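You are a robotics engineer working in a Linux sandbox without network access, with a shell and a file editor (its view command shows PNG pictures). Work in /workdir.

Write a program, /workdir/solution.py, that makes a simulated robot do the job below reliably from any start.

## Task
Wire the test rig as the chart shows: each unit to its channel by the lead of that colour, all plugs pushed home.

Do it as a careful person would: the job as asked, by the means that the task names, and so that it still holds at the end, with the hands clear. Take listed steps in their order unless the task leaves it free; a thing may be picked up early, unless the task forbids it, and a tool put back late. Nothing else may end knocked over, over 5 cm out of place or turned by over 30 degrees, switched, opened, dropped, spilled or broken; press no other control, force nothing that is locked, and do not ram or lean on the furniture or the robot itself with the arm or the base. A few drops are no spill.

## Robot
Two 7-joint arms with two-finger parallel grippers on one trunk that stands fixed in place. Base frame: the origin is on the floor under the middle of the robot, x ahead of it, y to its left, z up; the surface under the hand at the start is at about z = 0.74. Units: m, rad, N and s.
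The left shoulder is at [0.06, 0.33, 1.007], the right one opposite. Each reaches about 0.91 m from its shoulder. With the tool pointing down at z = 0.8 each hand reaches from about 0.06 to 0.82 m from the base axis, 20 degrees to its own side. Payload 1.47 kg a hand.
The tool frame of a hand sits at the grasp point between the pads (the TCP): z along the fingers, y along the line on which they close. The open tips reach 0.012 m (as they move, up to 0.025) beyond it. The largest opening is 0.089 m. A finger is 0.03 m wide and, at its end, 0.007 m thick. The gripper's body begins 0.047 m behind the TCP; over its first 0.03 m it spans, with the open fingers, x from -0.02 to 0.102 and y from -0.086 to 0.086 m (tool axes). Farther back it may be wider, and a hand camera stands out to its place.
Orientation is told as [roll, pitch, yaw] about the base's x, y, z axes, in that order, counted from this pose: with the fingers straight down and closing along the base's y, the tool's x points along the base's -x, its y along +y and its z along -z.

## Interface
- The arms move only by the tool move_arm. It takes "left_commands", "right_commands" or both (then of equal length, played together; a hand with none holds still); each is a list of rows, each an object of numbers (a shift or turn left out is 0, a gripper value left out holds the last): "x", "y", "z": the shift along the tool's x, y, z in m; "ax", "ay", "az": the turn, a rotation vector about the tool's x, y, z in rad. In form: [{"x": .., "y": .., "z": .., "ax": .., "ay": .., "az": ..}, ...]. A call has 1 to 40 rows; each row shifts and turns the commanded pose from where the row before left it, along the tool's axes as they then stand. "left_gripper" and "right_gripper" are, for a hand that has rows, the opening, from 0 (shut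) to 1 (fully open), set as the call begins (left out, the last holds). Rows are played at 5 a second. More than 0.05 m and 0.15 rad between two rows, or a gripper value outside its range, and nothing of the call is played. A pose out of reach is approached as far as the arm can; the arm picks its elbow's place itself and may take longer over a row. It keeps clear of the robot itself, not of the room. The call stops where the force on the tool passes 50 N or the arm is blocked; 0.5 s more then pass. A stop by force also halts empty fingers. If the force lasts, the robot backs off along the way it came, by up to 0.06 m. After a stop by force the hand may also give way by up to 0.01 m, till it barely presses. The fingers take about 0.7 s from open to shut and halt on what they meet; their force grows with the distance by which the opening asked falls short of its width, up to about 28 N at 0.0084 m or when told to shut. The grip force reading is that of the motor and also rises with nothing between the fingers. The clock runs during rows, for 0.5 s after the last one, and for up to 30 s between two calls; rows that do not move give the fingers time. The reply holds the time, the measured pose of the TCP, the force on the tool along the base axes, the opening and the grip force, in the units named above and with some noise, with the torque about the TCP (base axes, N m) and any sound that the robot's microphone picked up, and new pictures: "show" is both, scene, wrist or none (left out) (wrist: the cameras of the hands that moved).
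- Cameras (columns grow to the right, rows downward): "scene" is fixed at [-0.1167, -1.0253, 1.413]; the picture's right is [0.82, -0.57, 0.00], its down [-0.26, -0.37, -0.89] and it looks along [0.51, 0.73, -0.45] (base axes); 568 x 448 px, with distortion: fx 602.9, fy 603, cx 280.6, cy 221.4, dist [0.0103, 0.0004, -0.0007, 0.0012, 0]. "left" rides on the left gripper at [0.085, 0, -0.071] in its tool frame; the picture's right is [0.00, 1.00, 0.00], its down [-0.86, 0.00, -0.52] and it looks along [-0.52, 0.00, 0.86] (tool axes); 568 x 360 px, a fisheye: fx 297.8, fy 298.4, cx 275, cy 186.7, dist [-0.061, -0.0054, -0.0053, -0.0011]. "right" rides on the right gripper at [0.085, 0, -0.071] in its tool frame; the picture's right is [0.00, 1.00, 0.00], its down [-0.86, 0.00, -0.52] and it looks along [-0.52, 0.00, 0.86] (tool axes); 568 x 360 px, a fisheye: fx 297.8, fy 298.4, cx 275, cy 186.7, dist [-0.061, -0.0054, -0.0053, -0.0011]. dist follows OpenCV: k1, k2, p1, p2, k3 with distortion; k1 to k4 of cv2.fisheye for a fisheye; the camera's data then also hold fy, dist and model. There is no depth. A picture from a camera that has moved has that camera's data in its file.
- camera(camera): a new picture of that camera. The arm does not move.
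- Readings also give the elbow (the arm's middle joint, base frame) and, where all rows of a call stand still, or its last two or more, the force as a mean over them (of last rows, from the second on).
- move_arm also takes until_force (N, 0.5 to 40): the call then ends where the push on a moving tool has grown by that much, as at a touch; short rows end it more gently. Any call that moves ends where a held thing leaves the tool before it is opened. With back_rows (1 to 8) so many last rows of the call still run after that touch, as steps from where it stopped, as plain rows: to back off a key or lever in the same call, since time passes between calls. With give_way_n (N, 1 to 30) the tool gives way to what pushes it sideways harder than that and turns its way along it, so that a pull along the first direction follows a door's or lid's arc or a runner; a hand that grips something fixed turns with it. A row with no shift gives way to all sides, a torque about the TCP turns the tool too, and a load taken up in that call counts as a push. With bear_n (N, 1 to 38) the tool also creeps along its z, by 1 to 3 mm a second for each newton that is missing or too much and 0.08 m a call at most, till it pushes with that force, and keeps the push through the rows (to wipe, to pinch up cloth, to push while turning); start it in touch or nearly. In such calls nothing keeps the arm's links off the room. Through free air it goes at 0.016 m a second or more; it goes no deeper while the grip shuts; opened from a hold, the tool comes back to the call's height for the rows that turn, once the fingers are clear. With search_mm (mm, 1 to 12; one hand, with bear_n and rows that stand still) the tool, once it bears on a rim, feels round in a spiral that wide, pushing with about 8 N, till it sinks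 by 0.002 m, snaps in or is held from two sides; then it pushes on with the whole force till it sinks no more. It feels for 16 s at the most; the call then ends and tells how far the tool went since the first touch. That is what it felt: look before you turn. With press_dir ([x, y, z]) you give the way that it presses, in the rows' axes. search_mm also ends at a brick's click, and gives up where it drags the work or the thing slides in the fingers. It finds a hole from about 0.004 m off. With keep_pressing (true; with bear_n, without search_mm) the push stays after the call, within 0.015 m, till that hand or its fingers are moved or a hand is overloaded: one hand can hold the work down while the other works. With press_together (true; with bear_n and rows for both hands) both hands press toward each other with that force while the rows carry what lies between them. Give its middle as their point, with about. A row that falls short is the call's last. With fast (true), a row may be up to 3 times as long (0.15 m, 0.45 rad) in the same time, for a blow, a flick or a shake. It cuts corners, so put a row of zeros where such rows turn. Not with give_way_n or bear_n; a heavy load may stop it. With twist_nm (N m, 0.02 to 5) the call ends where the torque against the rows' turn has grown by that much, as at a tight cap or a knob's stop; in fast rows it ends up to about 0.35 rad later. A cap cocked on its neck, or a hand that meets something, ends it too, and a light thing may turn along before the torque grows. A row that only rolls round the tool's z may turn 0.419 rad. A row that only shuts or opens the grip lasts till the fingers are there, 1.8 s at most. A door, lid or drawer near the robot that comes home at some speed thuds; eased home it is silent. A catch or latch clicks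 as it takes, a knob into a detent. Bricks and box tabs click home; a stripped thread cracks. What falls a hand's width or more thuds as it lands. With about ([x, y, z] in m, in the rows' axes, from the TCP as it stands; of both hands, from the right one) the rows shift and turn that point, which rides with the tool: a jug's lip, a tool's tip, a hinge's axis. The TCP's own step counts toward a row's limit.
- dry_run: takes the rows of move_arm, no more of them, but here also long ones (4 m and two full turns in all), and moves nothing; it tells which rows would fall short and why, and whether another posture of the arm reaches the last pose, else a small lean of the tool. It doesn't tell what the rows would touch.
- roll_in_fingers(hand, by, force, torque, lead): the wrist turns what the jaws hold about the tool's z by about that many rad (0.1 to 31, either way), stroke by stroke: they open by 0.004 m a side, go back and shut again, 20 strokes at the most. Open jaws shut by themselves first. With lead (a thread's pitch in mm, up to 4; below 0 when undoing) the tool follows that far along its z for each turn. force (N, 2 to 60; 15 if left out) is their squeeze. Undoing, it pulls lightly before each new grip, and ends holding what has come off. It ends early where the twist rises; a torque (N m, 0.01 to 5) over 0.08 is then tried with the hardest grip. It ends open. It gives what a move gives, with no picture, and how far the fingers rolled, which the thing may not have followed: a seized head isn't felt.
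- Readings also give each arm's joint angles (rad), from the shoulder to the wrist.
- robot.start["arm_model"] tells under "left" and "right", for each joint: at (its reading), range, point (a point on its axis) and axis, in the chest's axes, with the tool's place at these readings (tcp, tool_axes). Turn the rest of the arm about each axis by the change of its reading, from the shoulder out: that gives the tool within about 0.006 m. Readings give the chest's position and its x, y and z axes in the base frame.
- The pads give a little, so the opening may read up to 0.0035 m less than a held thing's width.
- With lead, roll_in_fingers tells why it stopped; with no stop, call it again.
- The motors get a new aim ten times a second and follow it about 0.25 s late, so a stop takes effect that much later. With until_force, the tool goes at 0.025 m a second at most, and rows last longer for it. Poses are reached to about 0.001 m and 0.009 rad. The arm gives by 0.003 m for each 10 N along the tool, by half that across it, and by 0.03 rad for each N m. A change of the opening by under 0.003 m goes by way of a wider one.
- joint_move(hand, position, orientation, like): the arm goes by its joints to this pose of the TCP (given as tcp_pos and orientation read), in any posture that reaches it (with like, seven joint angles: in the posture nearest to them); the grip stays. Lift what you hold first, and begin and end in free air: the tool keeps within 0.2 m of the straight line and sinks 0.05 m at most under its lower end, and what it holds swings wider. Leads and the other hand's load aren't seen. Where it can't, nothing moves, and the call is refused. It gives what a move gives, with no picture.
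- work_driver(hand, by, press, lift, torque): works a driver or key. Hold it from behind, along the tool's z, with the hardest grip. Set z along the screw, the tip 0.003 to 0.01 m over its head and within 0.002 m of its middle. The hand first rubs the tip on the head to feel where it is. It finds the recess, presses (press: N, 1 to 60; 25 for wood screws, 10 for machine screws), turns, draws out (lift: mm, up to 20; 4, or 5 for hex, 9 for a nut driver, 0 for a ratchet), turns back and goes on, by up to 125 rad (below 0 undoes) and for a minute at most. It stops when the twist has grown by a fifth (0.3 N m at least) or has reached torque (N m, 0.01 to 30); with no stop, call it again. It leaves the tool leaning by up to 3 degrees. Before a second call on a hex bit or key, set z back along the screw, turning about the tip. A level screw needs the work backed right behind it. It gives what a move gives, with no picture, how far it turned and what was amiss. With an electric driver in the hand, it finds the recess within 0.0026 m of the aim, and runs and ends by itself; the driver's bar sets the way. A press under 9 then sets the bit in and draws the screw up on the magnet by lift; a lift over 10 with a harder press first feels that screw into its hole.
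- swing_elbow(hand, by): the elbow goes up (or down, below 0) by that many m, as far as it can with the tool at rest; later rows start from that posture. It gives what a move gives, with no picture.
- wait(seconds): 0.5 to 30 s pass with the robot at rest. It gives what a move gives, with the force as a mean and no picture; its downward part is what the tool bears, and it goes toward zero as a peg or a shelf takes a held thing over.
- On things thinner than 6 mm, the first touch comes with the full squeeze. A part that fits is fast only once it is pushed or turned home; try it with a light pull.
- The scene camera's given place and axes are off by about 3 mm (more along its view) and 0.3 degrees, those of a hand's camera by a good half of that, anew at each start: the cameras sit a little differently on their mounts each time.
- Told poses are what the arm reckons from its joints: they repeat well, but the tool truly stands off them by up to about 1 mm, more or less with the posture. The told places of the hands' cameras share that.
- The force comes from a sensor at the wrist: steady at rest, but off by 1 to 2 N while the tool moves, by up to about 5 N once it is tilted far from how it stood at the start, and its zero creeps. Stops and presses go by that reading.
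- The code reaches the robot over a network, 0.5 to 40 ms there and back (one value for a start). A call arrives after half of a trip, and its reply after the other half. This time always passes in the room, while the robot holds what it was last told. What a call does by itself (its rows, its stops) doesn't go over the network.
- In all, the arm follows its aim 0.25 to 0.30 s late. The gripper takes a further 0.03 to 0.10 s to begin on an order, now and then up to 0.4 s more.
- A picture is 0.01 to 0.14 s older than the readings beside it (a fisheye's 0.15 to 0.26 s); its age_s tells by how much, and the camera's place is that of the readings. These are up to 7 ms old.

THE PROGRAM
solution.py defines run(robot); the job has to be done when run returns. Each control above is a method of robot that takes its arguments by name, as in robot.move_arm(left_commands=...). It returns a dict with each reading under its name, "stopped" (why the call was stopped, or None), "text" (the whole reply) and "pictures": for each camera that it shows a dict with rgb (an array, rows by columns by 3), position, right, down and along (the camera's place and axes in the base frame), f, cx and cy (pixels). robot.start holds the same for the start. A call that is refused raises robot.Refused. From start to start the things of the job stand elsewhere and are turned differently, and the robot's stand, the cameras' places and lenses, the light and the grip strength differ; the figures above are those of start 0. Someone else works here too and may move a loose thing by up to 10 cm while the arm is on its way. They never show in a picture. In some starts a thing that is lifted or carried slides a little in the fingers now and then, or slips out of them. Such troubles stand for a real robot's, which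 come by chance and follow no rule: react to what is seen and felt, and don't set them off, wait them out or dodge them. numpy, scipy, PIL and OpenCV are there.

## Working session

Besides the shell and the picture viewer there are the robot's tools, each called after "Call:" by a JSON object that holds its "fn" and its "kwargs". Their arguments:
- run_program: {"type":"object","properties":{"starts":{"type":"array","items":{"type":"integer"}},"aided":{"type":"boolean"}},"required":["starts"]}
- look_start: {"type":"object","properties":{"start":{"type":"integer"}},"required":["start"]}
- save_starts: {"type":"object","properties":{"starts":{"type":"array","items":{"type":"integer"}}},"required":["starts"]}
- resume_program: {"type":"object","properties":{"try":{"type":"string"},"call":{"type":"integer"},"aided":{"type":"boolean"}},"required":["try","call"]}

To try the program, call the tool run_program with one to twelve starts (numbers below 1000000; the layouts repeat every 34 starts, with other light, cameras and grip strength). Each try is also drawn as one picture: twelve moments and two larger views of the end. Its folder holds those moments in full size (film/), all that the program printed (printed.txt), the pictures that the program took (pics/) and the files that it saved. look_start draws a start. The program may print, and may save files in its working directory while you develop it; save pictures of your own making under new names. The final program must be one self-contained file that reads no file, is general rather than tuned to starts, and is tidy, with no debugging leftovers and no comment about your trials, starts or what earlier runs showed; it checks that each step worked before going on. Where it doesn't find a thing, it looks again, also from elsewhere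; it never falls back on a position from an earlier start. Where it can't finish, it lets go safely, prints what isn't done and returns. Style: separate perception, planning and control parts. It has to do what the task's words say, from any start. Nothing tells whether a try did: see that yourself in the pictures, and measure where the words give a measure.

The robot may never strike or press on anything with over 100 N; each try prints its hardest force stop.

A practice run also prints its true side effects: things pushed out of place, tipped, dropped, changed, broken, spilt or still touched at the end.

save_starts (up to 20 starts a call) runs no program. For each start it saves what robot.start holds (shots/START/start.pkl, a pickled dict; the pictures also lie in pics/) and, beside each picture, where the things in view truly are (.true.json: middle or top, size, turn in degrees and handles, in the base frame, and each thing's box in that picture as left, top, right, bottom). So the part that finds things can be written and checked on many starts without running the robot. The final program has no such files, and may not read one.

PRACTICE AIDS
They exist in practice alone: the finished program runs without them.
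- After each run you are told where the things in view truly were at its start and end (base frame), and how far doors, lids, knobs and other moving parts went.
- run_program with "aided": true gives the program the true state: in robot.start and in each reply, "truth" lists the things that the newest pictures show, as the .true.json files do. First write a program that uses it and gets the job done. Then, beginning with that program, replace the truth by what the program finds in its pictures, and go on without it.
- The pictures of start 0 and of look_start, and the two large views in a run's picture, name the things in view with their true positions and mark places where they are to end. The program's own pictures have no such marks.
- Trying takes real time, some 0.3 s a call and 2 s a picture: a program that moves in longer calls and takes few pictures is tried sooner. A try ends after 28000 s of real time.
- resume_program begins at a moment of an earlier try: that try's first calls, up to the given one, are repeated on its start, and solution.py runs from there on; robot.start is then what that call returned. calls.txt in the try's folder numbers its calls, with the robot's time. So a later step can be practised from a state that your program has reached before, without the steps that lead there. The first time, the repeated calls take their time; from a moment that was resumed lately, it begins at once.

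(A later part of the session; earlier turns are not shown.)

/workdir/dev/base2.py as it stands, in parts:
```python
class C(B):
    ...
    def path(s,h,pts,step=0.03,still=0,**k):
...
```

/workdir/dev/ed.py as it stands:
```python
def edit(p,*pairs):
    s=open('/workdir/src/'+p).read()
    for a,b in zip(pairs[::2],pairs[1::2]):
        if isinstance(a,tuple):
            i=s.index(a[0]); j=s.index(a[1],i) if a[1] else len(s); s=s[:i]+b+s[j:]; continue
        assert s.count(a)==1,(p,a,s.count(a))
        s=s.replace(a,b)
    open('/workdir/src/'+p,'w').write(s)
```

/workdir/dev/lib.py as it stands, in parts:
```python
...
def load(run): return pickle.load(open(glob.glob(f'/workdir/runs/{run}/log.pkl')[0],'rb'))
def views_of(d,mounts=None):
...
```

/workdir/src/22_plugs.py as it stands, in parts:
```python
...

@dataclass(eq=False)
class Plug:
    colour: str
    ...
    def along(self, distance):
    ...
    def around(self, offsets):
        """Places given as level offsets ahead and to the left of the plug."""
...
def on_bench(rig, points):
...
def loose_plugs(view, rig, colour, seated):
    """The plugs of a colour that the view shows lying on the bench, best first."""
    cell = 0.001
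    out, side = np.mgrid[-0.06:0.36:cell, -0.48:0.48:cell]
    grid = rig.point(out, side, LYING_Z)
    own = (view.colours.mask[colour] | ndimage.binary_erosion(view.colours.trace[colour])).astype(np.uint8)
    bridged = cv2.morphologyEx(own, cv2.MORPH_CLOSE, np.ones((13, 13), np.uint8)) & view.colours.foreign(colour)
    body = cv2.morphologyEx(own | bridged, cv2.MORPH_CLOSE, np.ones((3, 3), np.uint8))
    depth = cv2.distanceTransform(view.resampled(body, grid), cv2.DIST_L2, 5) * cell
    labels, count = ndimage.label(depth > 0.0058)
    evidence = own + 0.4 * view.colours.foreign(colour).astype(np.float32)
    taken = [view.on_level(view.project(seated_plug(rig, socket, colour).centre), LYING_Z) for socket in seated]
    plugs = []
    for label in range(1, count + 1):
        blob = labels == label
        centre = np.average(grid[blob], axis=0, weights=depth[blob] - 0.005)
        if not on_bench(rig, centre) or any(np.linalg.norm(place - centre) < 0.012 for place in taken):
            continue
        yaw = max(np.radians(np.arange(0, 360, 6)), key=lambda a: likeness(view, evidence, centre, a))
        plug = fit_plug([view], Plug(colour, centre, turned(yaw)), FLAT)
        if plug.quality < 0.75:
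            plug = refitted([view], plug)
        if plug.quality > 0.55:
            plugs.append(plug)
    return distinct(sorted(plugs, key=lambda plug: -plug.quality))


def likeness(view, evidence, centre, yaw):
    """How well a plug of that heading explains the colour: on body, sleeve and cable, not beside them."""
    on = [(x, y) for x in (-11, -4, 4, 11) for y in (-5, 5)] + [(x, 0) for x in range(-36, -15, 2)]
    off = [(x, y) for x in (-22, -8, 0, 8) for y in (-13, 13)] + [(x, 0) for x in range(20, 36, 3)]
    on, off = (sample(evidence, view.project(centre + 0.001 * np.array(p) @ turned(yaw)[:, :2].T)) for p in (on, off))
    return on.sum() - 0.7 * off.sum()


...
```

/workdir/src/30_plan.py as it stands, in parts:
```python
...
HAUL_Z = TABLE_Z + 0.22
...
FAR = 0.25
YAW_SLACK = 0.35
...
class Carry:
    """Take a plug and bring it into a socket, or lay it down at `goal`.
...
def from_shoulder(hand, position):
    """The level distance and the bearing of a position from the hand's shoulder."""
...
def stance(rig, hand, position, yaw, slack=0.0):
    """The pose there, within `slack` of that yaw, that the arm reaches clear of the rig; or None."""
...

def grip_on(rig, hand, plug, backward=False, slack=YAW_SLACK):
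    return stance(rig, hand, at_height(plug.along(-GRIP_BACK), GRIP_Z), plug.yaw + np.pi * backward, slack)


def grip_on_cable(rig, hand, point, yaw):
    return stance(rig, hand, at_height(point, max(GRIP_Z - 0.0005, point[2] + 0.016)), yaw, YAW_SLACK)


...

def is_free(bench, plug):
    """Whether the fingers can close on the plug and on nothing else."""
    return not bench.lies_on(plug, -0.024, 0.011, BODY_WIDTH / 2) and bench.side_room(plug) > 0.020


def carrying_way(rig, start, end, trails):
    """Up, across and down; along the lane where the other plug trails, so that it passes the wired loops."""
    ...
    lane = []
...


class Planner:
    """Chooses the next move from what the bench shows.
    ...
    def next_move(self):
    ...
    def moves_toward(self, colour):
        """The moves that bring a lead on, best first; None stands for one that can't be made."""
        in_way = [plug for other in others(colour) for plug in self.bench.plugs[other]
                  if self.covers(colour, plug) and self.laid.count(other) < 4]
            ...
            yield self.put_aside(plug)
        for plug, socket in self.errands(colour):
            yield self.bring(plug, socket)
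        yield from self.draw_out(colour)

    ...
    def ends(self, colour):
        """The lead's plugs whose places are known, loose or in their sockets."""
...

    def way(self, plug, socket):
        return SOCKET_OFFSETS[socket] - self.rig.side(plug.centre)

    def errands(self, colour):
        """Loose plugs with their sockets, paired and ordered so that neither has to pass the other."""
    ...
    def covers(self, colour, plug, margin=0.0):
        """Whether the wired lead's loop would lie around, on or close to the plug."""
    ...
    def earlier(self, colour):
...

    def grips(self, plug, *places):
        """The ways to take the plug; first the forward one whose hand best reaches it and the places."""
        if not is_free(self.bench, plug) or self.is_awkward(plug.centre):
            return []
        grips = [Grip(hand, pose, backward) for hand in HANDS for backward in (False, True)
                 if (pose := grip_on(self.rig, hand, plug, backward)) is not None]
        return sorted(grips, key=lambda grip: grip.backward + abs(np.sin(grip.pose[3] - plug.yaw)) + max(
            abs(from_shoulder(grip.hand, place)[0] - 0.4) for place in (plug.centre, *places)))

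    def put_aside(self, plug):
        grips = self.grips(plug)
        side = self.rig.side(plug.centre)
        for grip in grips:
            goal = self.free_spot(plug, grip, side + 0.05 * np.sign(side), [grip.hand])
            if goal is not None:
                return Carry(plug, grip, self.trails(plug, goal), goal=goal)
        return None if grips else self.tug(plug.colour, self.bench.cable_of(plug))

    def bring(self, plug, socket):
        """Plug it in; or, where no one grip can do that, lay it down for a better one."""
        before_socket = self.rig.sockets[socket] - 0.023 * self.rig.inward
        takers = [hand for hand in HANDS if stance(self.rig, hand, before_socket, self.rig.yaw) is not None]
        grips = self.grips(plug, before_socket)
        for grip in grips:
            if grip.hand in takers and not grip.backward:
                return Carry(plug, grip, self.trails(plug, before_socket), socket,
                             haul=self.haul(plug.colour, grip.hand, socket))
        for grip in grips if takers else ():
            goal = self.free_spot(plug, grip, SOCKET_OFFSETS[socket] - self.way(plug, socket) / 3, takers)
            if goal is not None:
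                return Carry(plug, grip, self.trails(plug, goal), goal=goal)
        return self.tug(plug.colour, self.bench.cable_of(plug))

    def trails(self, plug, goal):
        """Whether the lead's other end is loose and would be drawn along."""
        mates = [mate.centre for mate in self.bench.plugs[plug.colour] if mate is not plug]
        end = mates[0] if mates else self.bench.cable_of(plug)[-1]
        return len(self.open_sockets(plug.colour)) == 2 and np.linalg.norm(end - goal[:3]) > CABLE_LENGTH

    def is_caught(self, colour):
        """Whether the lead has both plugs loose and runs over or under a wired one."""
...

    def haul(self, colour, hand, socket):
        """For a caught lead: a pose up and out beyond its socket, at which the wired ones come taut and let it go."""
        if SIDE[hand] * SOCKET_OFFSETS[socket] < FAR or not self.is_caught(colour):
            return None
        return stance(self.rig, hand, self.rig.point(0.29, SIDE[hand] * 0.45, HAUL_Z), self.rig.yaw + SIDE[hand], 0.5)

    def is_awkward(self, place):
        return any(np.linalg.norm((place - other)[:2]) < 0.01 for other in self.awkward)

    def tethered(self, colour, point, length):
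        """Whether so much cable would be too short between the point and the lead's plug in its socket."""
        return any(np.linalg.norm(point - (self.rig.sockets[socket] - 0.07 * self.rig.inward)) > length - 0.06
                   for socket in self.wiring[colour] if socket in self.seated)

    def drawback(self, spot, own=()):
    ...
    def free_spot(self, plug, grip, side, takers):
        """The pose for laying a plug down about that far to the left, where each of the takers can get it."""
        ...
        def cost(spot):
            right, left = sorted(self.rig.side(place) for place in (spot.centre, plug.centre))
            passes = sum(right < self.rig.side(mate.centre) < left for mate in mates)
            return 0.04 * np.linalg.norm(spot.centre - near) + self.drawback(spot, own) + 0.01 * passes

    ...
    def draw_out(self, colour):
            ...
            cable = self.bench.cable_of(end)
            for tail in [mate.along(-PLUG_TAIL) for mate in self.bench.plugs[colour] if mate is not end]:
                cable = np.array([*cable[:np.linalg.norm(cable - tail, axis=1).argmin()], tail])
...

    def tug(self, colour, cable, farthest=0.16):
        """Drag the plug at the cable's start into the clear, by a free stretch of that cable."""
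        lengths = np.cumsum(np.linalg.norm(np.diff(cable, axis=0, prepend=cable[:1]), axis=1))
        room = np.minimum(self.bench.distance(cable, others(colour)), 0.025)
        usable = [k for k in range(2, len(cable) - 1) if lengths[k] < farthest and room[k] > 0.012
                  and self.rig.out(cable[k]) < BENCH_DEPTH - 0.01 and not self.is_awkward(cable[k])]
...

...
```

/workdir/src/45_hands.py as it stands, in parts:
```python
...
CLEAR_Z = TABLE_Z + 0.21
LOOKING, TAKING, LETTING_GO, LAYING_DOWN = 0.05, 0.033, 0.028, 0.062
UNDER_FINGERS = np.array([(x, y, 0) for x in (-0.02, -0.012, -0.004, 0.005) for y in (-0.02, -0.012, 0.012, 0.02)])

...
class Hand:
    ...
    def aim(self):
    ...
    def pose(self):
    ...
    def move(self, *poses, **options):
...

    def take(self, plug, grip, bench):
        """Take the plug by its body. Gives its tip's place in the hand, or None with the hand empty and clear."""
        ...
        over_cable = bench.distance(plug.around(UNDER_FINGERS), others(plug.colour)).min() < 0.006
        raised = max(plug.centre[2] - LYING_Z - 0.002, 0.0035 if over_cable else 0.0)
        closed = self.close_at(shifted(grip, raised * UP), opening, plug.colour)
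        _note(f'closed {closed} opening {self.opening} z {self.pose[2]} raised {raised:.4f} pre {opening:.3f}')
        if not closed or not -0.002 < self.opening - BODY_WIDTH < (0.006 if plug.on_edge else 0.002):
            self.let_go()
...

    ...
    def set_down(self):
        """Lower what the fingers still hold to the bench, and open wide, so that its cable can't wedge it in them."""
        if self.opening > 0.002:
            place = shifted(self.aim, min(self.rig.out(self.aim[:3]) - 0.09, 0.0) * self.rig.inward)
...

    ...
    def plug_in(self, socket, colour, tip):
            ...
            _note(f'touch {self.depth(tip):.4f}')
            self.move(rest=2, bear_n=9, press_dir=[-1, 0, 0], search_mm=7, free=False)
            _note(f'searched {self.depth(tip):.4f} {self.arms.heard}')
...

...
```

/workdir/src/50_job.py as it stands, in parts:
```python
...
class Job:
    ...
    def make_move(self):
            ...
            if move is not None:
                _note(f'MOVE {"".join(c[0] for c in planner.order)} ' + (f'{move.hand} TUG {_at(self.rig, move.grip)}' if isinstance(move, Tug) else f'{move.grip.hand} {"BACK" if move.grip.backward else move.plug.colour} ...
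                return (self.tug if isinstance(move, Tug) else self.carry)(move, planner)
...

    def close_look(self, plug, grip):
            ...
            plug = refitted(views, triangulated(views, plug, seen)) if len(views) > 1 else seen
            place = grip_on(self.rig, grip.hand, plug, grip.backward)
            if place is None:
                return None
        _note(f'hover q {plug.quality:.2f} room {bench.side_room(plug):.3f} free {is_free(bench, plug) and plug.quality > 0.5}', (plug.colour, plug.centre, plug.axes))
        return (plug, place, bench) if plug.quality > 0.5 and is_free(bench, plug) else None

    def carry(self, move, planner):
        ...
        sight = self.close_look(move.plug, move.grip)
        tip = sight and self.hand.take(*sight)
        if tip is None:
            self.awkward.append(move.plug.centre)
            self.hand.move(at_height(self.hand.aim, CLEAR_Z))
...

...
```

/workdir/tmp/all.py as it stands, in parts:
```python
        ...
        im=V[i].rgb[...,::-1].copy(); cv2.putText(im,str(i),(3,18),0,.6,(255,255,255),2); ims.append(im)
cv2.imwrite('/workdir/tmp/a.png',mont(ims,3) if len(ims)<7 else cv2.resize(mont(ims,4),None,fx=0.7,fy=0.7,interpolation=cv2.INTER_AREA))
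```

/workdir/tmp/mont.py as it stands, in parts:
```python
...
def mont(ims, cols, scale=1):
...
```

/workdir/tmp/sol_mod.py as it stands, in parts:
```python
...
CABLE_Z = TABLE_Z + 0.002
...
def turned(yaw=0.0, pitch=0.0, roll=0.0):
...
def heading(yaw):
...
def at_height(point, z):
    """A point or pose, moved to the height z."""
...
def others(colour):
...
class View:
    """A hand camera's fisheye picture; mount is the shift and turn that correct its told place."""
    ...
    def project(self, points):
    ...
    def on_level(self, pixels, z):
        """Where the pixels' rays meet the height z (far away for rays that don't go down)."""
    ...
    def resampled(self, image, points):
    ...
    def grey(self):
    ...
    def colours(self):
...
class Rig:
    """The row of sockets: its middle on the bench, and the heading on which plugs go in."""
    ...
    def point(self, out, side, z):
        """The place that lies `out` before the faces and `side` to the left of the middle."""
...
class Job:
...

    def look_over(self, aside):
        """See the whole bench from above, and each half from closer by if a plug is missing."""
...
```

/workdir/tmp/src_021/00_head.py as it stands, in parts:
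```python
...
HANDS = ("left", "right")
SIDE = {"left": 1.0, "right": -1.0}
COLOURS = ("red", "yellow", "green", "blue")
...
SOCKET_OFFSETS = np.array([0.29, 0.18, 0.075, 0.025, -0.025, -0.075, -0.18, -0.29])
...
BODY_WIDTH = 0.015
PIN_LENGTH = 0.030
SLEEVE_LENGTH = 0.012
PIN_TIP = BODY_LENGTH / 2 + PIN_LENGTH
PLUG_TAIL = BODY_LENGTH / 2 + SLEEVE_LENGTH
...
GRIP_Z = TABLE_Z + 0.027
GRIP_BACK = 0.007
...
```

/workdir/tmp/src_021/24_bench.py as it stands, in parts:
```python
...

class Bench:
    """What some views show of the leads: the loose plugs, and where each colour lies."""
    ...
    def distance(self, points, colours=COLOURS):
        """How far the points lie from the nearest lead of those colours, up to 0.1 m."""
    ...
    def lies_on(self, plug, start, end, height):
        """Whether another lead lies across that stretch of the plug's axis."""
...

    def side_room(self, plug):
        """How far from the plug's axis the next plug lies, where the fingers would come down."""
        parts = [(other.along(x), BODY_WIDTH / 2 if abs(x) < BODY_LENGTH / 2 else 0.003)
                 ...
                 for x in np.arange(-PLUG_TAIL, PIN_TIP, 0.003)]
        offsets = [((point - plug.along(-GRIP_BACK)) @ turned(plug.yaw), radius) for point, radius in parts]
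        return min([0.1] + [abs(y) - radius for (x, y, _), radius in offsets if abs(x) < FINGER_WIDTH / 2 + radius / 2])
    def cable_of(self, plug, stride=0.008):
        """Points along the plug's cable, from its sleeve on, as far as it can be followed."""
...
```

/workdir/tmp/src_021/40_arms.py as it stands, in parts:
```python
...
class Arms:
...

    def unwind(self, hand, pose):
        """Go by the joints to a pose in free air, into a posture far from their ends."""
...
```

```bash
cd /workdir && python3 - <<'E'
import sys; sys.path.insert(0,'dev')
from lib import *
ims=[]
for r in (2046,2063,2068,2097):
    d=load(f'026_start{r}'); V=views_of(d); o,y,m=[x for n,t,x in d['notes'] if t=='rig'][0]; V=views_of(d,m); rig=Rig(o[0],o[1],y)
    idx=[i for i in V if 'look_over' in d['log'][i][3] and V[i].position[2]>1.08][:5]
    out,side=np.mgrid[0.34:0:-0.001,-0.38:0.02:0.001]
    for i in idx:
        im=V[i].resampled(V[i].rgb[...,::-1].copy(),rig.point(out,side,CABLE_Z)); cv2.putText(im,f'{r} {i}',(3,335),0,.5,(255,255,255),1); ims.append(im)
cv2.imwrite('tmp/a.png',cv2.resize(mont(ims,5),None,fx=.85,fy=.85,interpolation=cv2.INTER_AREA))
E
python3 tmp/calls.py 026_start2063 72 79 | cut -c1-200
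```

```text
72 113.4 move_ right plug_in/push_home [0.486, -0.0151, 0.799] [-11.6, 0.6, -2.0] 0.0152  
73 114.4 move_ right plug_in/push_home [0.486, -0.0152, 0.799] [-17.8, -1.6, 1.4] 0.0149  
74 115.7 move_ right plug_in/push_home [0.4906, -0.0147, 0.798] [-45.5, -8.3, 8.4] 0.0152  
75 117.5 move_ right let_go/grip [0.4906, -0.0148, 0.7981] [-0.8, 0.1, -0.6] 0.0281  
76 118.9 move_ right connect/let_go [0.4915, -0.0169, 0.8099] [-0.5, -0.3, -0.5] 0.0281 stopped in row 4 (right hand): the force on the tool passed its limit at 51 N (the readings are from after the s
77 125.3 move_ right let_go/feel [0.491, -0.0153, 0.9491] [-0.1, 0.1, -1.1] 0.0281  
78 126.5 joint right look_over/unwind [0.3863, 0.01, 1.0504] [-0.3, -0.2, -0.2] 0.0281  
79 128.1 move_ right look_over/look_from [0.3866, 0.0103, 1.0499] [-0.3, 0.3, -0.4] 0.0888  
```

View /workdir/tmp/a.png

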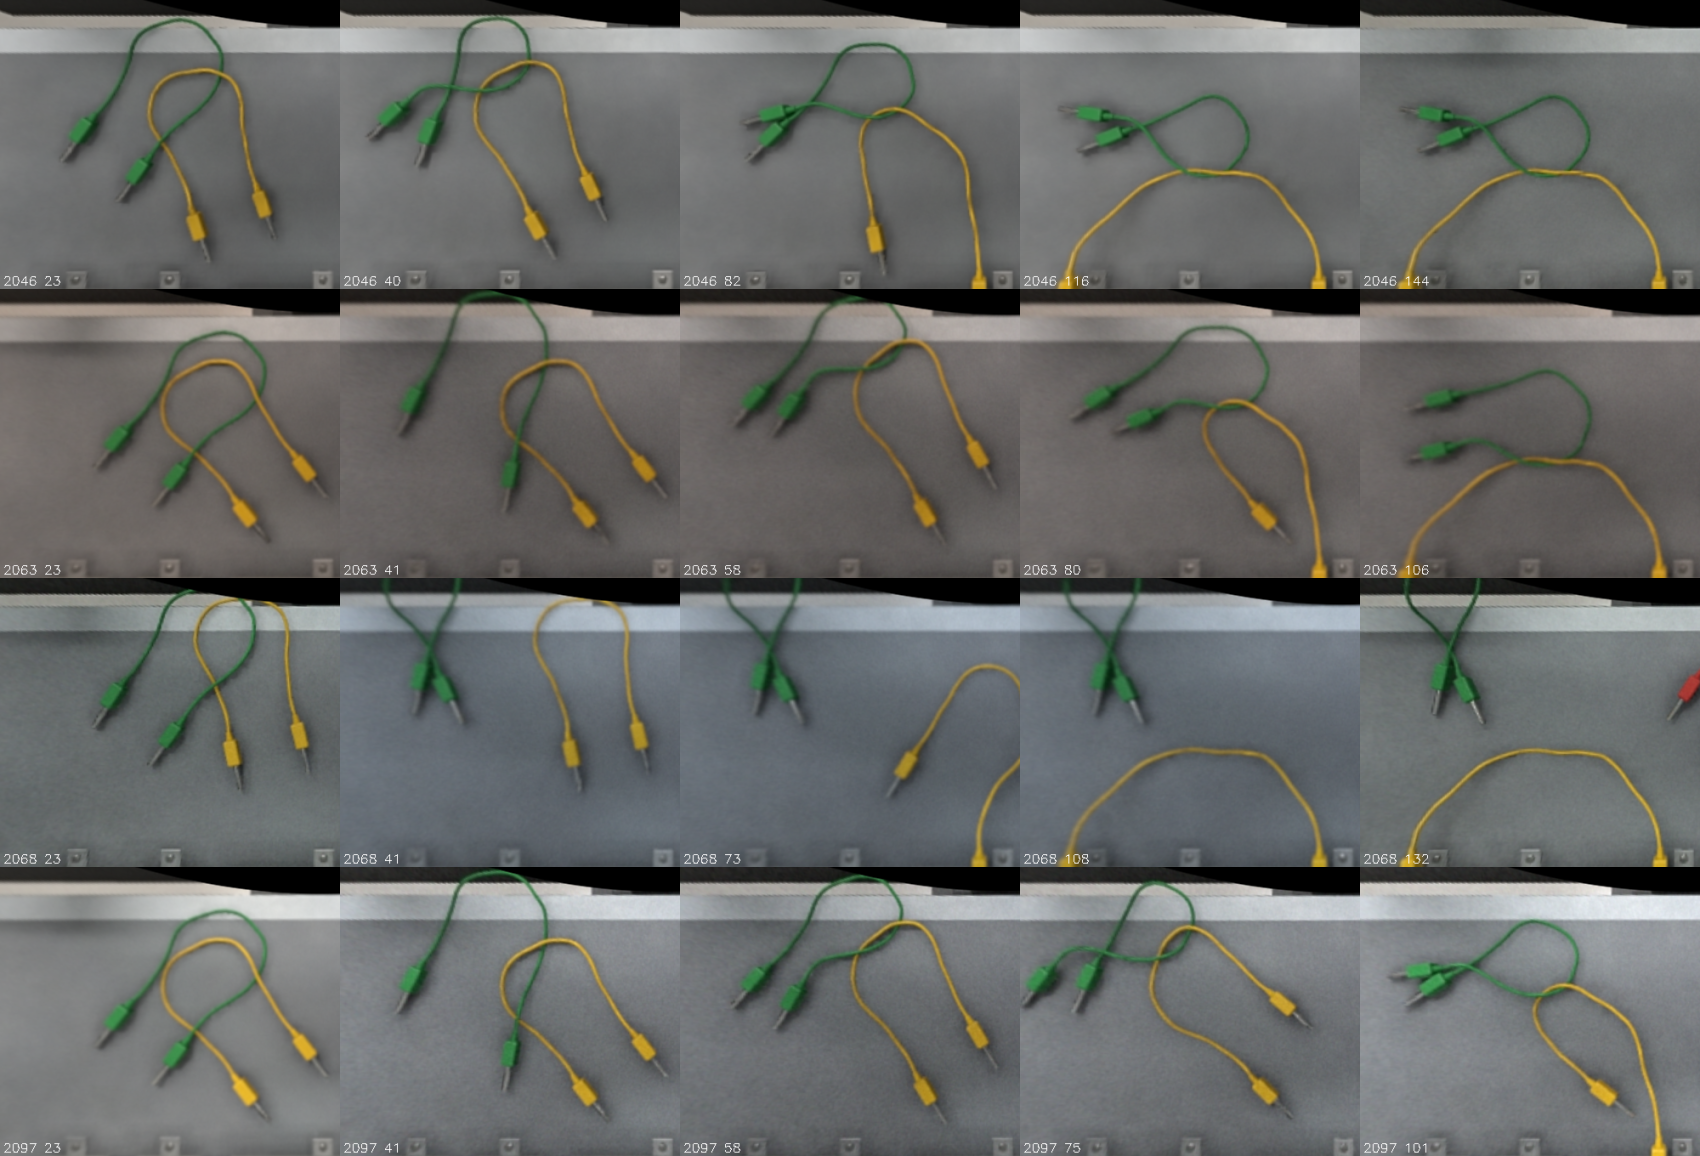

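```bash
cd /workdir && python3 - <<'E'
import sys; sys.path.insert(0,'dev')
from lib import *
import os
for r in sorted(glob.glob('runs/02[46]_*'))[4:16]:
    d=load(os.path.basename(r)); N=d['notes']
    for j,(n,t,_) in enumerate(N):
        if t.startswith('searched'):
            m=next(k for k,t2,_ in N[j:] if t2.startswith('pushed'))
            c=d['log'][m+1]; h='left' if 'left_commands' in c[1] else 'right'
            print(r[-4:],t,'steps',m-n,'last move x',round(sum(x['x'] for x in c[1][h+'_commands']),4),c[2][h+'_ft_force'],'moved',round(c[2][h+'_tcp_pos'][0]-d['log'][m][2][h+'_tcp_pos'][0],4))
print(d['log'][n][2]['text'][:10])
d=load('026_start2063'); n=[n for n,t,_ in d['notes'] if t.startswith('searched')][0]
print({k:v for k,v in d['log'][n][2].items() if k not in('text','pictures') and not k.startswith(('left','chest'))})
E
```

```text
1036 searched 0.0180  steps 7 last move x 0.0092 [-0.5, 0.1, -0.4] moved 0.0
1037 searched 0.0218  steps 6 last move x 0.006 [-2.7, 1.1, 0.0] moved 0.0
1038 searched 0.0215  steps 6 last move x 0.0101 [-0.2, -0.6, -0.4] moved -0.0001
1038 searched 0.0182  steps 8 last move x 0.0114 [-1.2, 0.3, -0.3] moved -0.0001
1040 searched 0.0196  steps 7 last move x 0.0097 [-0.8, 0.0, -0.4] moved 0.0
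1046 searched 0.0197  steps 7 last move x 0.0093 [-1.2, -0.3, 0.0] moved -0.0001
1046 searched 0.0172  steps 7 last move x 0.0094 [-1.8, 0.1, 0.3] moved 0.0
1047 searched 0.0217  steps 10 last move x 0.0205 [0.0, 0.5, -0.8] moved 0.0001
2046 searched 0.0192  steps 7 last move x 0.0094 [-1.2, 0.3, -0.6] moved -0.0001
2046 searched 0.0233  steps 6 last move x 0.0105 [-0.7, -0.5, 0.6] moved 0.0
2046 searched 0.0184  steps 7 last move x 0.0095 [-0.3, -1.0, -0.1] moved -0.0001
2051 searched 0.0254  steps 4 last move x 0.0083 [-0.4, 0.5, -0.4] moved -0.0002
2051 searched 0.0184  steps 9 last move x 0.0152 [2.4, 0.9, -1.1] moved 0.0
2063 searched 0.0247  steps 3 last move x -0.0195 [-45.5, -8.3, 8.4] moved 0.0046
2063 searched 0.0168  steps 7 last move x 0.0099 [-0.3, 0.5, -0.3] moved -0.0001
taken
{'stopped': None, 't': 111.5, 'right_tcp_pos': [0.4806, -0.015, 0.7996], 'right_orientation': [0.002, 0.028, -0.01], 'right_ft_force': [-10.2, -0.5, -2.4], 'right_mean force': [-6.9, -0.26, 0.41], 'right_torque': [-0.01, 0.25, 0.01], 'right_opening': 0.0152, 'right_gripper_force': 28.0, 'right_joint angles': [0.606, 0.428, 0.033, 1.986, 0.007, 0.749, -2.499], 'right_elbow': [0.198, -0.232, 1.2519], "right joints allow a turn about the tool's z of": [6.109, -1.222], 'the right tool went since the first touch': [0.0081, 0.0003, 0.0007]}
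```

```bash
cd /workdir && python3 - <<'E'
import sys; sys.path.insert(0,'dev')
from lib import *
ims=[]
for r,idx in ((2080,None),(2051,None)):
    d=load(f'026_start{r}'); o,y,m=[x for n,t,x in d['notes'] if t=='rig'][0]; V=views_of(d,m); rig=Rig(o[0],o[1],y)
    B=[n for n,t,x in d['notes'] if t.startswith('bench') and len(x)>=6]
    idx=[i for i in V if 'look_over' in d['log'][i][3] and V[i].position[2]>1.08 and i>=B[0]-8]
    idx=idx[:5]+idx[8:9]+idx[14:15]+idx[-1:] if r==2080 else idx[:4]
    out,side=np.mgrid[0.32:-0.02:-0.0016,-0.36:0.33:0.0016]
    for i in idx:
        im=V[i].resampled(V[i].rgb[...,::-1].copy(),rig.point(out,side,CABLE_Z)); cv2.putText(im,f'{r} {i}',(3,15),0,.5,(255,255,255),1); ims.append(im)
cv2.imwrite('tmp/a.png',mont(ims,4))
E
```

```text
(no output)
```

View /workdir/tmp/a.png

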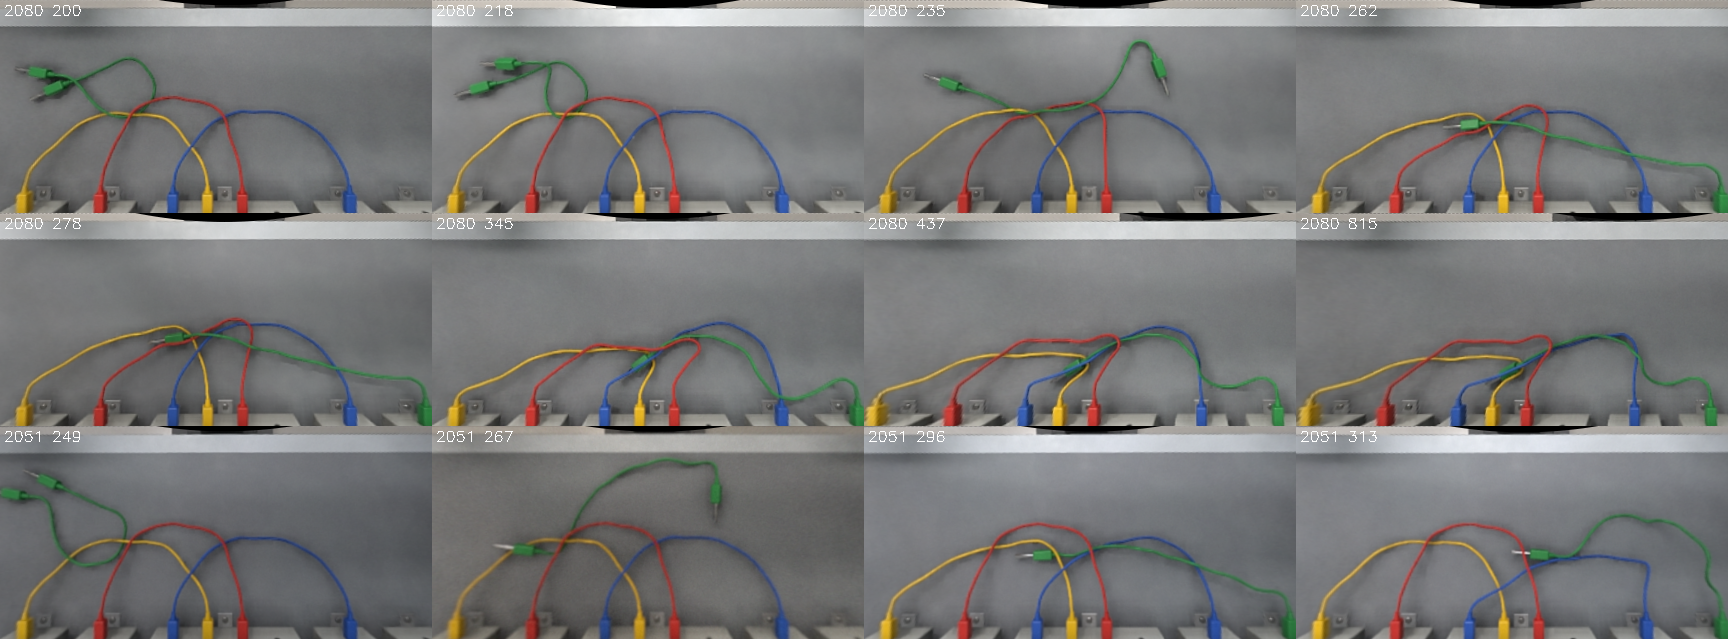

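```bash
cd /workdir && python3 - <<'E'
import sys; sys.path.insert(0,'dev')
from ed import edit
s=open('src/24_bench.py').read().rstrip('\n')
s+='''

    def crossings(self, plug):
        """Where the plug's cable meets other leads, in order: (place, their colour, whether it runs on top)."""
        view, cable = self.views[0], self.cable_of(plug)
        found = []
        for colour in others(plug.colour):
            for stretch, in ndimage.find_objects(ndimage.label(self.distance(cable, [colour]) < 0.004)[0]):
                pixels = view.project(cable[max(stretch.start - 2, 0):stretch.stop + 2]).round().astype(np.int32)
                near = cv2.polylines(np.zeros(view.grey.shape, np.uint8), [pixels], False, 1, 17)
                own, other = (continuity(view.colours.strength[name] * near) for name in (plug.colour, colour))
                if min(own, other) < 0.5:
                    found.append((stretch.start, cable[stretch].mean(axis=0), colour, own > other, own, other))
        return [crossing[1:] for crossing in sorted(found, key=lambda crossing: crossing[0])]


'''
s=s.replace('''class Bench:''','''def continuity(strength):
    """The share of its full strength up to which a stretch of cable stays in one piece."""
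    for share in np.arange(0.1, 0.6, 0.05):
        labels, _ = ndimage.label(strength > share * strength.max(), np.ones((3, 3)))
        if (np.bincount(labels.ravel())[1:] > 5).sum() > 1:
            break
    return share


class Bench:''')
open('src/24_bench.py','w').write(s)
E
cat > tmp/first.py <<'E'
import sys; sys.path.insert(0,'/workdir/dev')
from lib import *
import os
def firsts():
    p='/workdir/tmp/firsts.pkl'; F=pickle.load(open(p,'rb')) if os.path.exists(p) else {}
    for r in sorted(glob.glob('/workdir/runs/0*')):
        b=os.path.basename(r)
        if b in F or int(b[:3])<14 or not os.path.exists(r+'/log.pkl'): continue
        d=load(b); R=[x for n,t,x in d['notes'] if t=='rig']
        I=[i for i,e in enumerate(d['log']) if e[0]=='camera' and 'look_over' in e[3]]
        F[b]=(R[0],d['log'][I[0]][1]['camera'],d['log'][I[0]][2]['pictures']) if R and I else None
    pickle.dump(F,open(p,'wb'))
    for b,f in sorted(F.items(),key=lambda kv:int(kv[0].split('start')[1])%34):
        if f:
            (o,y,m),h,P=f; yield b,int(b.split('start')[1])%34,Rig(o[0],o[1],y),View(P[h],h,m[h])
E
python3 - <<'E'
import sys; sys.path.insert(0,'tmp')
from first import *
for b,L,rig,v in firsts():
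    B=Bench([v],rig,{}); s=''
    for c in ('red','blue','yellow','green'):
        for p in sorted(B.plugs[c],key=lambda p:-p.centre[1]):
            X=B.crossings(p)
            if X: s+=f' {c[0].upper()}{rig.side(p.centre):+.2f}:'+','.join(f"{'o' if x[2] else 'u'}{x[1][0]}{round(x[3]*20)}/{round(x[4]*20)}" for x in X)
    if s: print(L,b[-4:],s)
E
```

```text
0 1020  B+0.11:uy2/11,uy2/11 B+0.04:uy2/11,uy2/11 Y-0.06:ob11/2
2 1022  B+0.12:uy2/11 B+0.04:uy2/11
3 1023  R+0.23:ub2/11,ub2/11 R+0.16:ub2/11,ub2/11 B+0.08:or11/2
5 art5  B+0.14:ur2/11,uy2/11,uy2/11 B+0.06:uy2/11,uy2/11,ur2/11
6 1026  Y-0.07:ug2/8 Y-0.15:ug2/8,og11/2 G-0.21:oy6/2,uy2/11 G-0.28:uy2/11,oy6/2
6 2046  Y-0.07:og11/2,ug2/2 Y-0.15:ug2/2,og11/2 G-0.21:uy2/2,uy2/11 G-0.28:uy2/11,uy2/2
6 2080  Y-0.07:og11/2,ug2/8 Y-0.15:ug2/8 G-0.21:oy6/2,uy2/11 G-0.28:uy2/11,oy6/2
9 1029  B+0.12:uy2/11 B+0.04:uy2/11 Y+0.00:ob11/2
11 rt11  Y-0.03:og11/2,ug2/2 Y-0.09:ug2/2,og11/2 G-0.16:uy2/2,uy2/11 G-0.24:uy2/11,uy2/2
11 1031  Y-0.03:og11/2,ug2/4 Y-0.09:ug2/4,og11/2 G-0.16:oy3/2,uy2/11 G-0.24:uy2/11,oy3/2
11 1031  Y-0.03:og11/2,ug2/11 Y-0.09:ug2/11 G-0.16:oy11/2,uy2/11 G-0.24:uy2/11,oy11/2
11 2051  Y-0.03:og11/2,ug2/6 Y-0.09:ug2/6 G-0.16:oy4/2,uy2/11 G-0.24:uy2/11,oy4/2
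13 1033  R+0.32:ub2/11 R+0.24:ub2/11 B+0.17:ur2/11 B+0.09:ur2/11
14 1034  R+0.25:ob11/2 R+0.18:ob11/2 B+0.12:ur2/11,ur2/11 B+0.04:ur2/11,ur2/11
15 1035  B+0.10:uy2/11,uy2/11 B+0.04:uy2/11,uy2/11 Y-0.05:ob11/2,ob11/2
23 rt23  R+0.25:ub2/11,ub2/11 R+0.19:ub2/11,ub2/11 B+0.13:or11/2 Y-0.02:og11/2,ug2/2 Y-0.09:ug2/2,og11/2 G-0.17:uy2/2,uy2/11 G-0.24:uy2/11,uy2/2
23 2063  R+0.25:ub2/3,ub2/10 R+0.19:ub2/10,ub2/3 Y-0.02:ug2/2 Y-0.09:ug2/2 G-0.17:uy2/2,uy2/11 G-0.24:uy2/11,uy2/2
23 2097  R+0.25:ub2/5,ub2/7 R+0.19:ub2/7,ub2/4 Y-0.02:ug2/2 Y-0.09:ug2/2 G-0.17:uy2/2,uy2/11
28 1048  R+0.24:ub2/2 R+0.17:ub2/2 B+0.12:ur2/11,ur2/2 B+0.04:ur2/11 Y-0.03:ug2/5,ug2/2 Y-0.11:ug2/2 G-0.18:uy2/2,oy5/2
28 2068  R+0.24:ub2/11 R+0.17:ub2/11 B+0.12:ur2/11 B+0.05:or11/2,ur2/11 Y-0.03:ug2/11,ug2/7 Y-0.11:ug2/7,ug2/11 G-0.18:oy7/2,oy11/2
30 rt30  Y-0.07:ug2/5,ug2/6 Y-0.15:ug2/6,ug2/5 G-0.21:oy6/2,oy5/2 G-0.27:oy5/2,oy6/2
30 2070  Y-0.07:ug2/11,ug2/11 Y-0.15:ug2/11,ug2/11 G-0.20:oy11/2,oy11/2 G-0.27:oy11/2,oy11/2
32 1052  R+0.28:ub2/8 R+0.21:ub2/8 B+0.15:ur2/11 B+0.07:ur2/11
33 1053  B-0.00:uy2/11 B-0.08:uy2/11 Y-0.05:ob11/2 Y-0.13:ob11/2
```

```bash
cd /workdir && python3 - <<'E'
import sys; sys.path.insert(0,'dev')
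from ed import edit
edit('24_bench.py',
('def continuity(strength):','class Bench:'),'''def break_in(mask):
    """The width of the break between the two largest pieces of a mask; 0 if it is all of a piece."""
    labels, count = ndimage.label(mask, np.ones((3, 3)))
    pieces = sorted((np.argwhere(labels == label) for label in range(1, count + 1)), key=len)[-2:]
    return cKDTree(pieces[1]).query(pieces[0])[0].min() if count > 1 and len(pieces[0]) > 8 else 0.0


''',
('    def crossings(self, plug):',None),'''    def crossings(self, plug, other):
        """Where the plug's cable crosses the other lead, from the plug on: (place, whether it runs on top)."""
        view, cable = self.views[0], cKDTree(self.cable_of(plug))
        masks = [view.colours.mask[colour] for colour in (plug.colour, other)]
        labels, count = ndimage.label(np.all([ndimage.distance_transform_edt(~mask) < 4 for mask in masks], axis=0))
        found = {}
        for label in range(1, count + 1):
            place = view.on_level(np.argwhere(labels == label).mean(axis=0)[::-1], CABLE_Z)
            miss, index = cable.query(place)
            if miss < 0.01:
                own, theirs = (break_in(mask & (ndimage.distance_transform_edt(labels != label) < 7)) for mask in masks)
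                if own or theirs:
                    found[index] = (place, own < theirs, own, theirs)
        return [found[index] for index in sorted(found)]


''')
E
cat > tmp/cross.py <<'E'
import sys; sys.path.insert(0,'/workdir/tmp')
from first import *
for b,L,rig,v in firsts():
    B=Bench([v],rig,{}); s=''
    for c,o in (('red','blue'),('blue','yellow'),('green','yellow')):
        for p in sorted(B.plugs[c],key=lambda p:p.centre[1]*(-1 if c=='green' else 1))[:1]:
            X=B.crossings(p,o)
            if X: s+=f' {c[0].upper()}:'+','.join(f"{'o' if x[1] else 'u'}{o[0]}"+(f"{x[2]:.0f}/{x[3]:.0f}" if len(x)>2 else '')+f"@{rig.out(x[0]):.2f}" for x in X)
    if s: print(L,b[-4:],s)
E
python3 tmp/cross.py
```

```text
3 1023  R:ub6/0@0.20,ub7/0@0.27
6 1026  G:oy3/4@0.17,uy7/0@0.25
6 2046  G:uy4/4@0.17,uy7/0@0.25
6 2080  G:oy3/4@0.17,uy7/0@0.25
9 1029  B:uy8/0@0.27
11 rt11  G:oy3/4@0.13,uy7/0@0.23
11 1031  G:oy3/4@0.13,uy7/0@0.23
11 1031  G:oy0/4@0.13
11 2051  G:oy3/4@0.13,uy7/0@0.23
13 1033  R:ub8/0@0.18
14 1034  R:ob0/7@0.18
23 rt23  R:ub7/0@0.16,ub7/0@0.26 G:uy4/4@0.15,uy3/0@0.22
23 2063  R:ub7/0@0.16,ob0/3@0.26,ob0/3@0.26 G:uy4/4@0.15
23 2097  R:ub7/2@0.16,ub7/4@0.26 G:uy4/3@0.15
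28 1048  R:ub7/4@0.26 G:uy4/4@0.21
28 2068  R:ob0/8@0.16,ub6/0@0.26 G:oy2/4@0.21
30 rt30  G:oy3/4@0.17,oy2/4@0.25
30 2070  G:oy0/4@0.17,oy2/4@0.25
32 1052  R:ub7/2@0.27
33 1053  B:uy8/0@0.27
```

```bash
cd /workdir && python3 - <<'E'
import sys; sys.path.insert(0,'dev')
from ed import edit
edit('00_head.py','PIN_LENGTH = 0.030\n','PIN_LENGTH = 0.030\nPIN_WIDTH = 0.004\n')
edit('24_bench.py',
('def break_in(mask):','class Bench:'),'''def continuity(strength):
    """The share of its full strength up to which a stretch of cable shows in one piece, 0.5 at most."""
    for share in np.arange(0.1, 0.5, 0.05):
        labels, _ = ndimage.label(strength > share * strength.max(), np.ones((3, 3)))
        if (np.bincount(labels.ravel())[1:] > 5).sum() > 1:
            return share
    return 0.5


''',
('    def crossings(self, plug, other):',None),'''    def crossings(self, plug, other):
        """Where the plug's cable crosses the other lead, from the plug on, and whether it runs on top there."""
        view, cable = self.views[0], self.cable_of(plug)
        places, on_top = [], []
        for stretch, in ndimage.find_objects(ndimage.label(self.distance(cable, [other]) < 0.004)[0]):
            pixels = view.project(cable[max(stretch.start - 2, 0):stretch.stop + 2]).round().astype(np.int32)
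            near = cv2.polylines(np.zeros(view.grey.shape, np.uint8), [pixels], False, 1, 17)
            own, theirs = (continuity(view.colours.strength[colour] * near) for colour in (plug.colour, other))
            if min(own, theirs) < 0.5:
                places.append(cable[stretch].mean(axis=0))
                on_top.append(own >= theirs)
        return places, on_top


''',
'''    def side_room(self, plug):
        """How far from the plug's axis the next plug lies, where the fingers would come down."""''','''    def side_room(self, plug, at):
        """How far from the plug's axis the next plug lies, for fingers that come down so far along it."""''',
'plug.along(-GRIP_BACK)) @','plug.along(at)) @')
edit('22_plugs.py',
('    for label in range(1, count + 1):\n        blob','        if not on_bench(rig, centre)'),'''    for centre in (seed for label in range(1, count + 1) for seed in seeds(grid[labels == label])):
''',
'def likeness(view','''def seeds(points):
    """The middle of a patch, and those of its halves if it is large enough for two plugs."""
    middle = points.mean(axis=0)
    if len(points) < 260:
        return [middle]
    axes = np.linalg.svd(points - middle, full_matrices=False)[2][:2]
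    return [middle] + [points[(points - middle) @ axis > 0].mean(axis=0) for axis in (*axes, *-axes)]


def likeness(view''')
edit('40_arms.py','    def unwind(self','''    def search(self, hand):
        """Press ahead and feel round for a hole."""
        self.move(hand, rest=2, bear_n=9, press_dir=[-1, 0, 0], search_mm=7, free=False)
        self.aim[hand], self._doubt[hand] = self.pose(hand), 0.8

    def unwind(self''')
edit('45_hands.py','self.move(rest=2, bear_n=9, press_dir=[-1, 0, 0], search_mm=7, free=False)','self.arms.search(self.name)',
'for x in (-0.02, -0.012, -0.004, 0.005) for y','for x in (-0.013, -0.005, 0.003, 0.012) for y',
('    def take(self, plug, grip, bench):','        raised = max'),'''    def take(self, plug, grip, bench, hold):
        """Take the plug. Gives its tip's place in the hand, or None with the hand empty and clear."""
        opening = float(np.clip(2 * (bench.side_room(plug, hold.at) - 0.011), hold.width + 0.006, hold.width + 0.018))
        over_cable = bench.distance(plug.around(UNDER_FINGERS + [hold.at, 0, 0]), others(plug.colour)).min() < 0.006
''',
'-0.002 < self.opening - BODY_WIDTH <','-0.0025 < self.opening - hold.width <',
'LOOKING, TAKING, LETTING_GO, LAYING_DOWN = 0.05, 0.033, 0.028, 0.062','LOOKING, LETTING_GO, LAYING_DOWN = 0.05, 0.028, 0.062',
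'if self.opening > 0.002:','if self.opening > 0.001:')
edit('30_plan.py',
('@dataclass\nclass Grip:','@dataclass\nclass Carry'),'''@dataclass(frozen=True)
class Hold:
    """Where along a plug the fingers close, its width there, the room they need, and the hand's turn to it."""
    at: float
    width: float
    room: float
    turn: float


# Best first. Only with the first can a plug be pushed in; the others serve to lay it down elsewhere.
HOLDS = [Hold(*part, turn) for part in ((-GRIP_BACK, BODY_WIDTH, 0.020), (PIN_TIP - 0.010, PIN_WIDTH, 0.010))
         for turn in (0.0, np.pi)]


@dataclass
class Grip:
    hand: str
    pose: np.ndarray
    hold: Hold


''',
('def grip_on(rig, hand, plug','def grip_on_cable'),'''def grip_on(rig, hand, plug, hold=HOLDS[0], slack=YAW_SLACK):
    return stance(rig, hand, at_height(plug.along(hold.at), GRIP_Z), plug.yaw + hold.turn, slack)


''',
('def is_free(bench, plug):','def carrying_way'),'''def is_free(bench, plug, hold):
    """Whether the fingers can close on the plug and on nothing else."""
    return (not bench.lies_on(plug, hold.at - 0.017, hold.at + 0.018, hold.width / 2)
            and bench.side_room(plug, hold.at) > hold.room)


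''',
('    def grips(self, plug, *places):','    def bring(self'),'''    def grips(self, plug, *places):
        """The ways to take the plug, by their holds; of these first the one whose hand best reaches all places."""
        grips = [Grip(hand, pose, hold) for hold in HOLDS if is_free(self.bench, plug, hold) for hand in HANDS
                 if (pose := grip_on(self.rig, hand, plug, hold)) is not None and not self.is_awkward(pose[:3])]
        return sorted(grips, key=lambda grip: HOLDS.index(grip.hold) + abs(np.sin(grip.pose[3] - plug.yaw)) + max(
            abs(from_shoulder(grip.hand, place)[0] - 0.4) for place in (plug.centre, *places)))

    def put_aside(self, plug, make_room=True):
        """Lay the plug in the lane; but first its mate, where it would have to pass that one."""
        grips = self.grips(plug)
        side = self.rig.side(plug.centre)
        for grip in grips:
            goal = self.free_spot(plug, grip, side + 0.08 * np.sign(side), [grip.hand])
            if goal is not None:
                passed = [mate for mate in self.mates(plug) if make_room and self.passes(plug, goal[:3], mate)]
                return (passed and self.put_aside(passed[0], False)) or Carry(plug, grip, self.trails(plug, goal), goal=goal)
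        return None if grips else self.tug(plug.colour, self.bench.cable_of(plug))

    def encloses(self, colour, point):
        """Whether the point lies within the loop of that lead."""
        loop = max((self.bench.cable_of(end) for end in self.ends(colour)), key=len, default=point[None])
        loop = np.concatenate([loop, self.rig.point(0.0, self.rig.side(loop[[-1, 0]]), 0.0)])
        return cv2.pointPolygonTest(np.float32(1000 * loop[:, :2]), tuple(1000 * point[:2]), False) > 0

    def is_pinned(self, plug, colour):
        """Whether the plug lies within that lead's loop, which its cable leaves from underneath."""
        return self.bench.crossings(plug, colour)[1][:1] == [False] and self.encloses(colour, plug.centre)

    def unclasp(self, plug, colour):
        """Where its cable runs over and then under that lead, lay the plug back into the lead's loop.

        The lead can then be lifted off it, and the two don't stay linked.
        """
        places, on_top = self.bench.crossings(plug, colour)
        if on_top != [True, False]:
            return None
        spots = [Plug(plug.colour, places[1] + 0.055 * heading(yaw), turned(yaw))
                 for yaw in self.rig.yaw + np.arange(-1.5, 1.55, 0.1)]
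        spots = [spot for spot in spots if self.encloses(colour, spot.centre)]
        spots.sort(key=lambda spot: -self.bench.distance(spot.along([0.0, 0.03]), others(plug.colour)).sum())
        for spot, grip in itertools.product(spots, self.grips(plug)):
            goal = grip_on(self.rig, grip.hand, spot, grip.hold)
            if goal is not None:
                return Carry(plug, grip, False, goal=goal)
        return None

''',
('        in_way = [plug for other','        for plug, socket in self.errands(colour):\n            yield'),'''        plugs = [plug for other in others(colour) for plug in self.bench.plugs[other] if self.laid.count(other) < 6]
        for plug in sorted(plugs, key=lambda plug: -abs(self.rig.side(plug.centre))):
            if self.covers(colour, plug) and not self.is_pinned(plug, colour):
                yield self.unclasp(plug, colour) or self.put_aside(plug)
''',
'if grip.hand in takers and not grip.backward:','if grip.hand in takers and grip.hold is HOLDS[0]:',
'''        mates = [mate.centre for mate in self.bench.plugs[plug.colour] if mate is not plug]
        end = mates[0] if mates else self.bench.cable_of(plug)[-1]
''','''        end = next((mate.centre for mate in self.mates(plug)), self.bench.cable_of(plug)[-1])
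''',
'    def way(self, plug, socket):','''    def mates(self, plug):
        """The lead's other plug, if that is seen to lie loose."""
        return [mate for mate in self.bench.plugs[plug.colour] if mate is not plug]

    def passes(self, plug, goal, mate):
        right, left = sorted(self.rig.side(place) for place in (plug.centre, goal))
        return right < self.rig.side(mate.centre) < left

    def way(self, plug, socket):''',
('            right, left = sorted(self.rig.side(place) for place in (spot','            return 0.04'),'''            passes = any(self.passes(plug, spot.centre, mate) for mate in mates)
''',
'[mate.along(-PLUG_TAIL) for mate in self.bench.plugs[colour] if mate is not end]','[mate.along(-PLUG_TAIL) for mate in self.mates(end)]',
('    def haul(self, colour, hand, socket):','    def is_awkward'),'''    def haul(self, colour, hand, socket):
        """A high pose by way of which the lead comes clear of the others; None if it needs none.

        From a plug that it pins it is lifted off. If it is caught itself, it is drawn out beyond
        its socket, till the wired leads come taut and let it go.
        """
        places = [(at_height(plug.centre, HAUL_Z), 0.0) for other in others(colour)
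                  for plug in self.bench.plugs[other] if self.covers(colour, plug, 0.03) and self.is_pinned(plug, colour)]
        if SIDE[hand] * SOCKET_OFFSETS[socket] > FAR and self.is_caught(colour):
            places += [(self.rig.point(out, SIDE[hand] * 0.47, HAUL_Z), SIDE[hand]) for out in (0.29, 0.27, 0.25, 0.21)]
        poses = (stance(self.rig, hand, place, self.rig.yaw + turn, 0.5) for place, turn in places)
        return next((pose for pose in poses if pose is not None), None)

''',
'''        room = np.minimum(self.bench.distance(cable, others(colour)), 0.025)
''','''        bodies = [np.linalg.norm(cable - plug.centre, axis=1) - 0.025 for plug in self.bench.plugs[colour]]
        room = np.minimum(np.min([self.bench.distance(cable, others(colour)), *bodies], axis=0), 0.025)
''')
edit('50_job.py','grip_on(self.rig, grip.hand, plug, grip.backward)','grip_on(self.rig, grip.hand, plug, grip.hold)',
'room {bench.side_room(plug):.3f} free {is_free(bench, plug) and','room {bench.side_room(plug, grip.hold.at):.3f} free {is_free(bench, plug, grip.hold) and',
'> 0.5 and is_free(bench, plug) else','> 0.5 and is_free(bench, plug, grip.hold) else',
'self.hand.take(*sight)','self.hand.take(*sight, move.grip.hold)',
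'self.awkward.append(move.plug.centre)','self.awkward.append(move.grip.pose[:3])',
'{"BACK" if move.grip.backward else move.plug.colour}','{[move.plug.colour, "BACK", "PIN", "QIN"][HOLDS.index(move.grip.hold)]}')
E
cat > tmp/cross.py <<'E'
import sys,time; sys.path.insert(0,'/workdir/tmp')
from first import *
W={'red':(3,6),'yellow':(4,7),'green':(0,2),'blue':(1,5)}
seen=set()
for b,L,rig,v in firsts():
    t=time.time(); B=Bench([v],rig,{}); s=''; P=Planner(rig,W,{},B,[],[]); m=P.next_move(); t=time.time()-t
    for c in COLOURS:
        for p in B.plugs[c]:
            for o in P.earlier(c):
                X=B.crossings(p,o)[1]
                if X: s+=f' {c[0].upper()}{rig.side(p.centre):+.2f}:'+''.join('uo'[int(x)] for x in X)+o[0]+'P'*int(P.is_pinned(p,o))+'C'*int(P.covers(o,p))
    n=sum(map(len,B.plugs.values()))
    if s or n!=8: print(L,b[-4:],n,f'{t:.1f}',''.join(c[0] for c in P.order),s,'|',m.plug.colour,f'{rig.side(m.plug.centre):.2f}',m.socket if m.goal is None else f'{rig.out(m.goal[:3]):.2f},{rig.side(m.goal[:3]):.2f},{m.goal[3]:.1f}','' if m.haul is None else 'HAUL')
E
python3 tmp/cross.py
```

```text
Traceback (most recent call last):
  File "/workdir/tmp/cross.py", line 6, in <module>
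    t=time.time(); B=Bench([v],rig,{}); s=''; P=Planner(rig,W,{},B,[],[]); m=P.next_move(); t=time.time()-t
                                                                             ~~~~~~~~~~~^^
  File "/workdir/tmp/sol_mod.py", line 823, in next_move
    return next((move for colour in self.order for move in self.moves_toward(colour) if move), None)
  File "/workdir/tmp/sol_mod.py", line 823, in <genexpr>
    return next((move for colour in self.order for move in self.moves_toward(colour) if move), None)
                                                           ~~~~~~~~~~~~~~~~~^^^^^^^^
  File "/workdir/tmp/sol_mod.py", line 830, in moves_toward
    yield self.unclasp(plug, colour) or self.put_aside(plug)
                                        ~~~~~~~~~~~~~~^^^^^^
  File "/workdir/tmp/sol_mod.py", line 899, in put_aside
    goal = self.free_spot(plug, grip, side + 0.08 * np.sign(side), [grip.hand])
  File "/workdir/tmp/sol_mod.py", line 1003, in free_spot
    pose = grip_on(self.rig, grip.hand, spot, grip.backward, slack=0.0)
                                              ^^^^^^^^^^^^^
AttributeError: 'Grip' object has no attribute 'backward'
```

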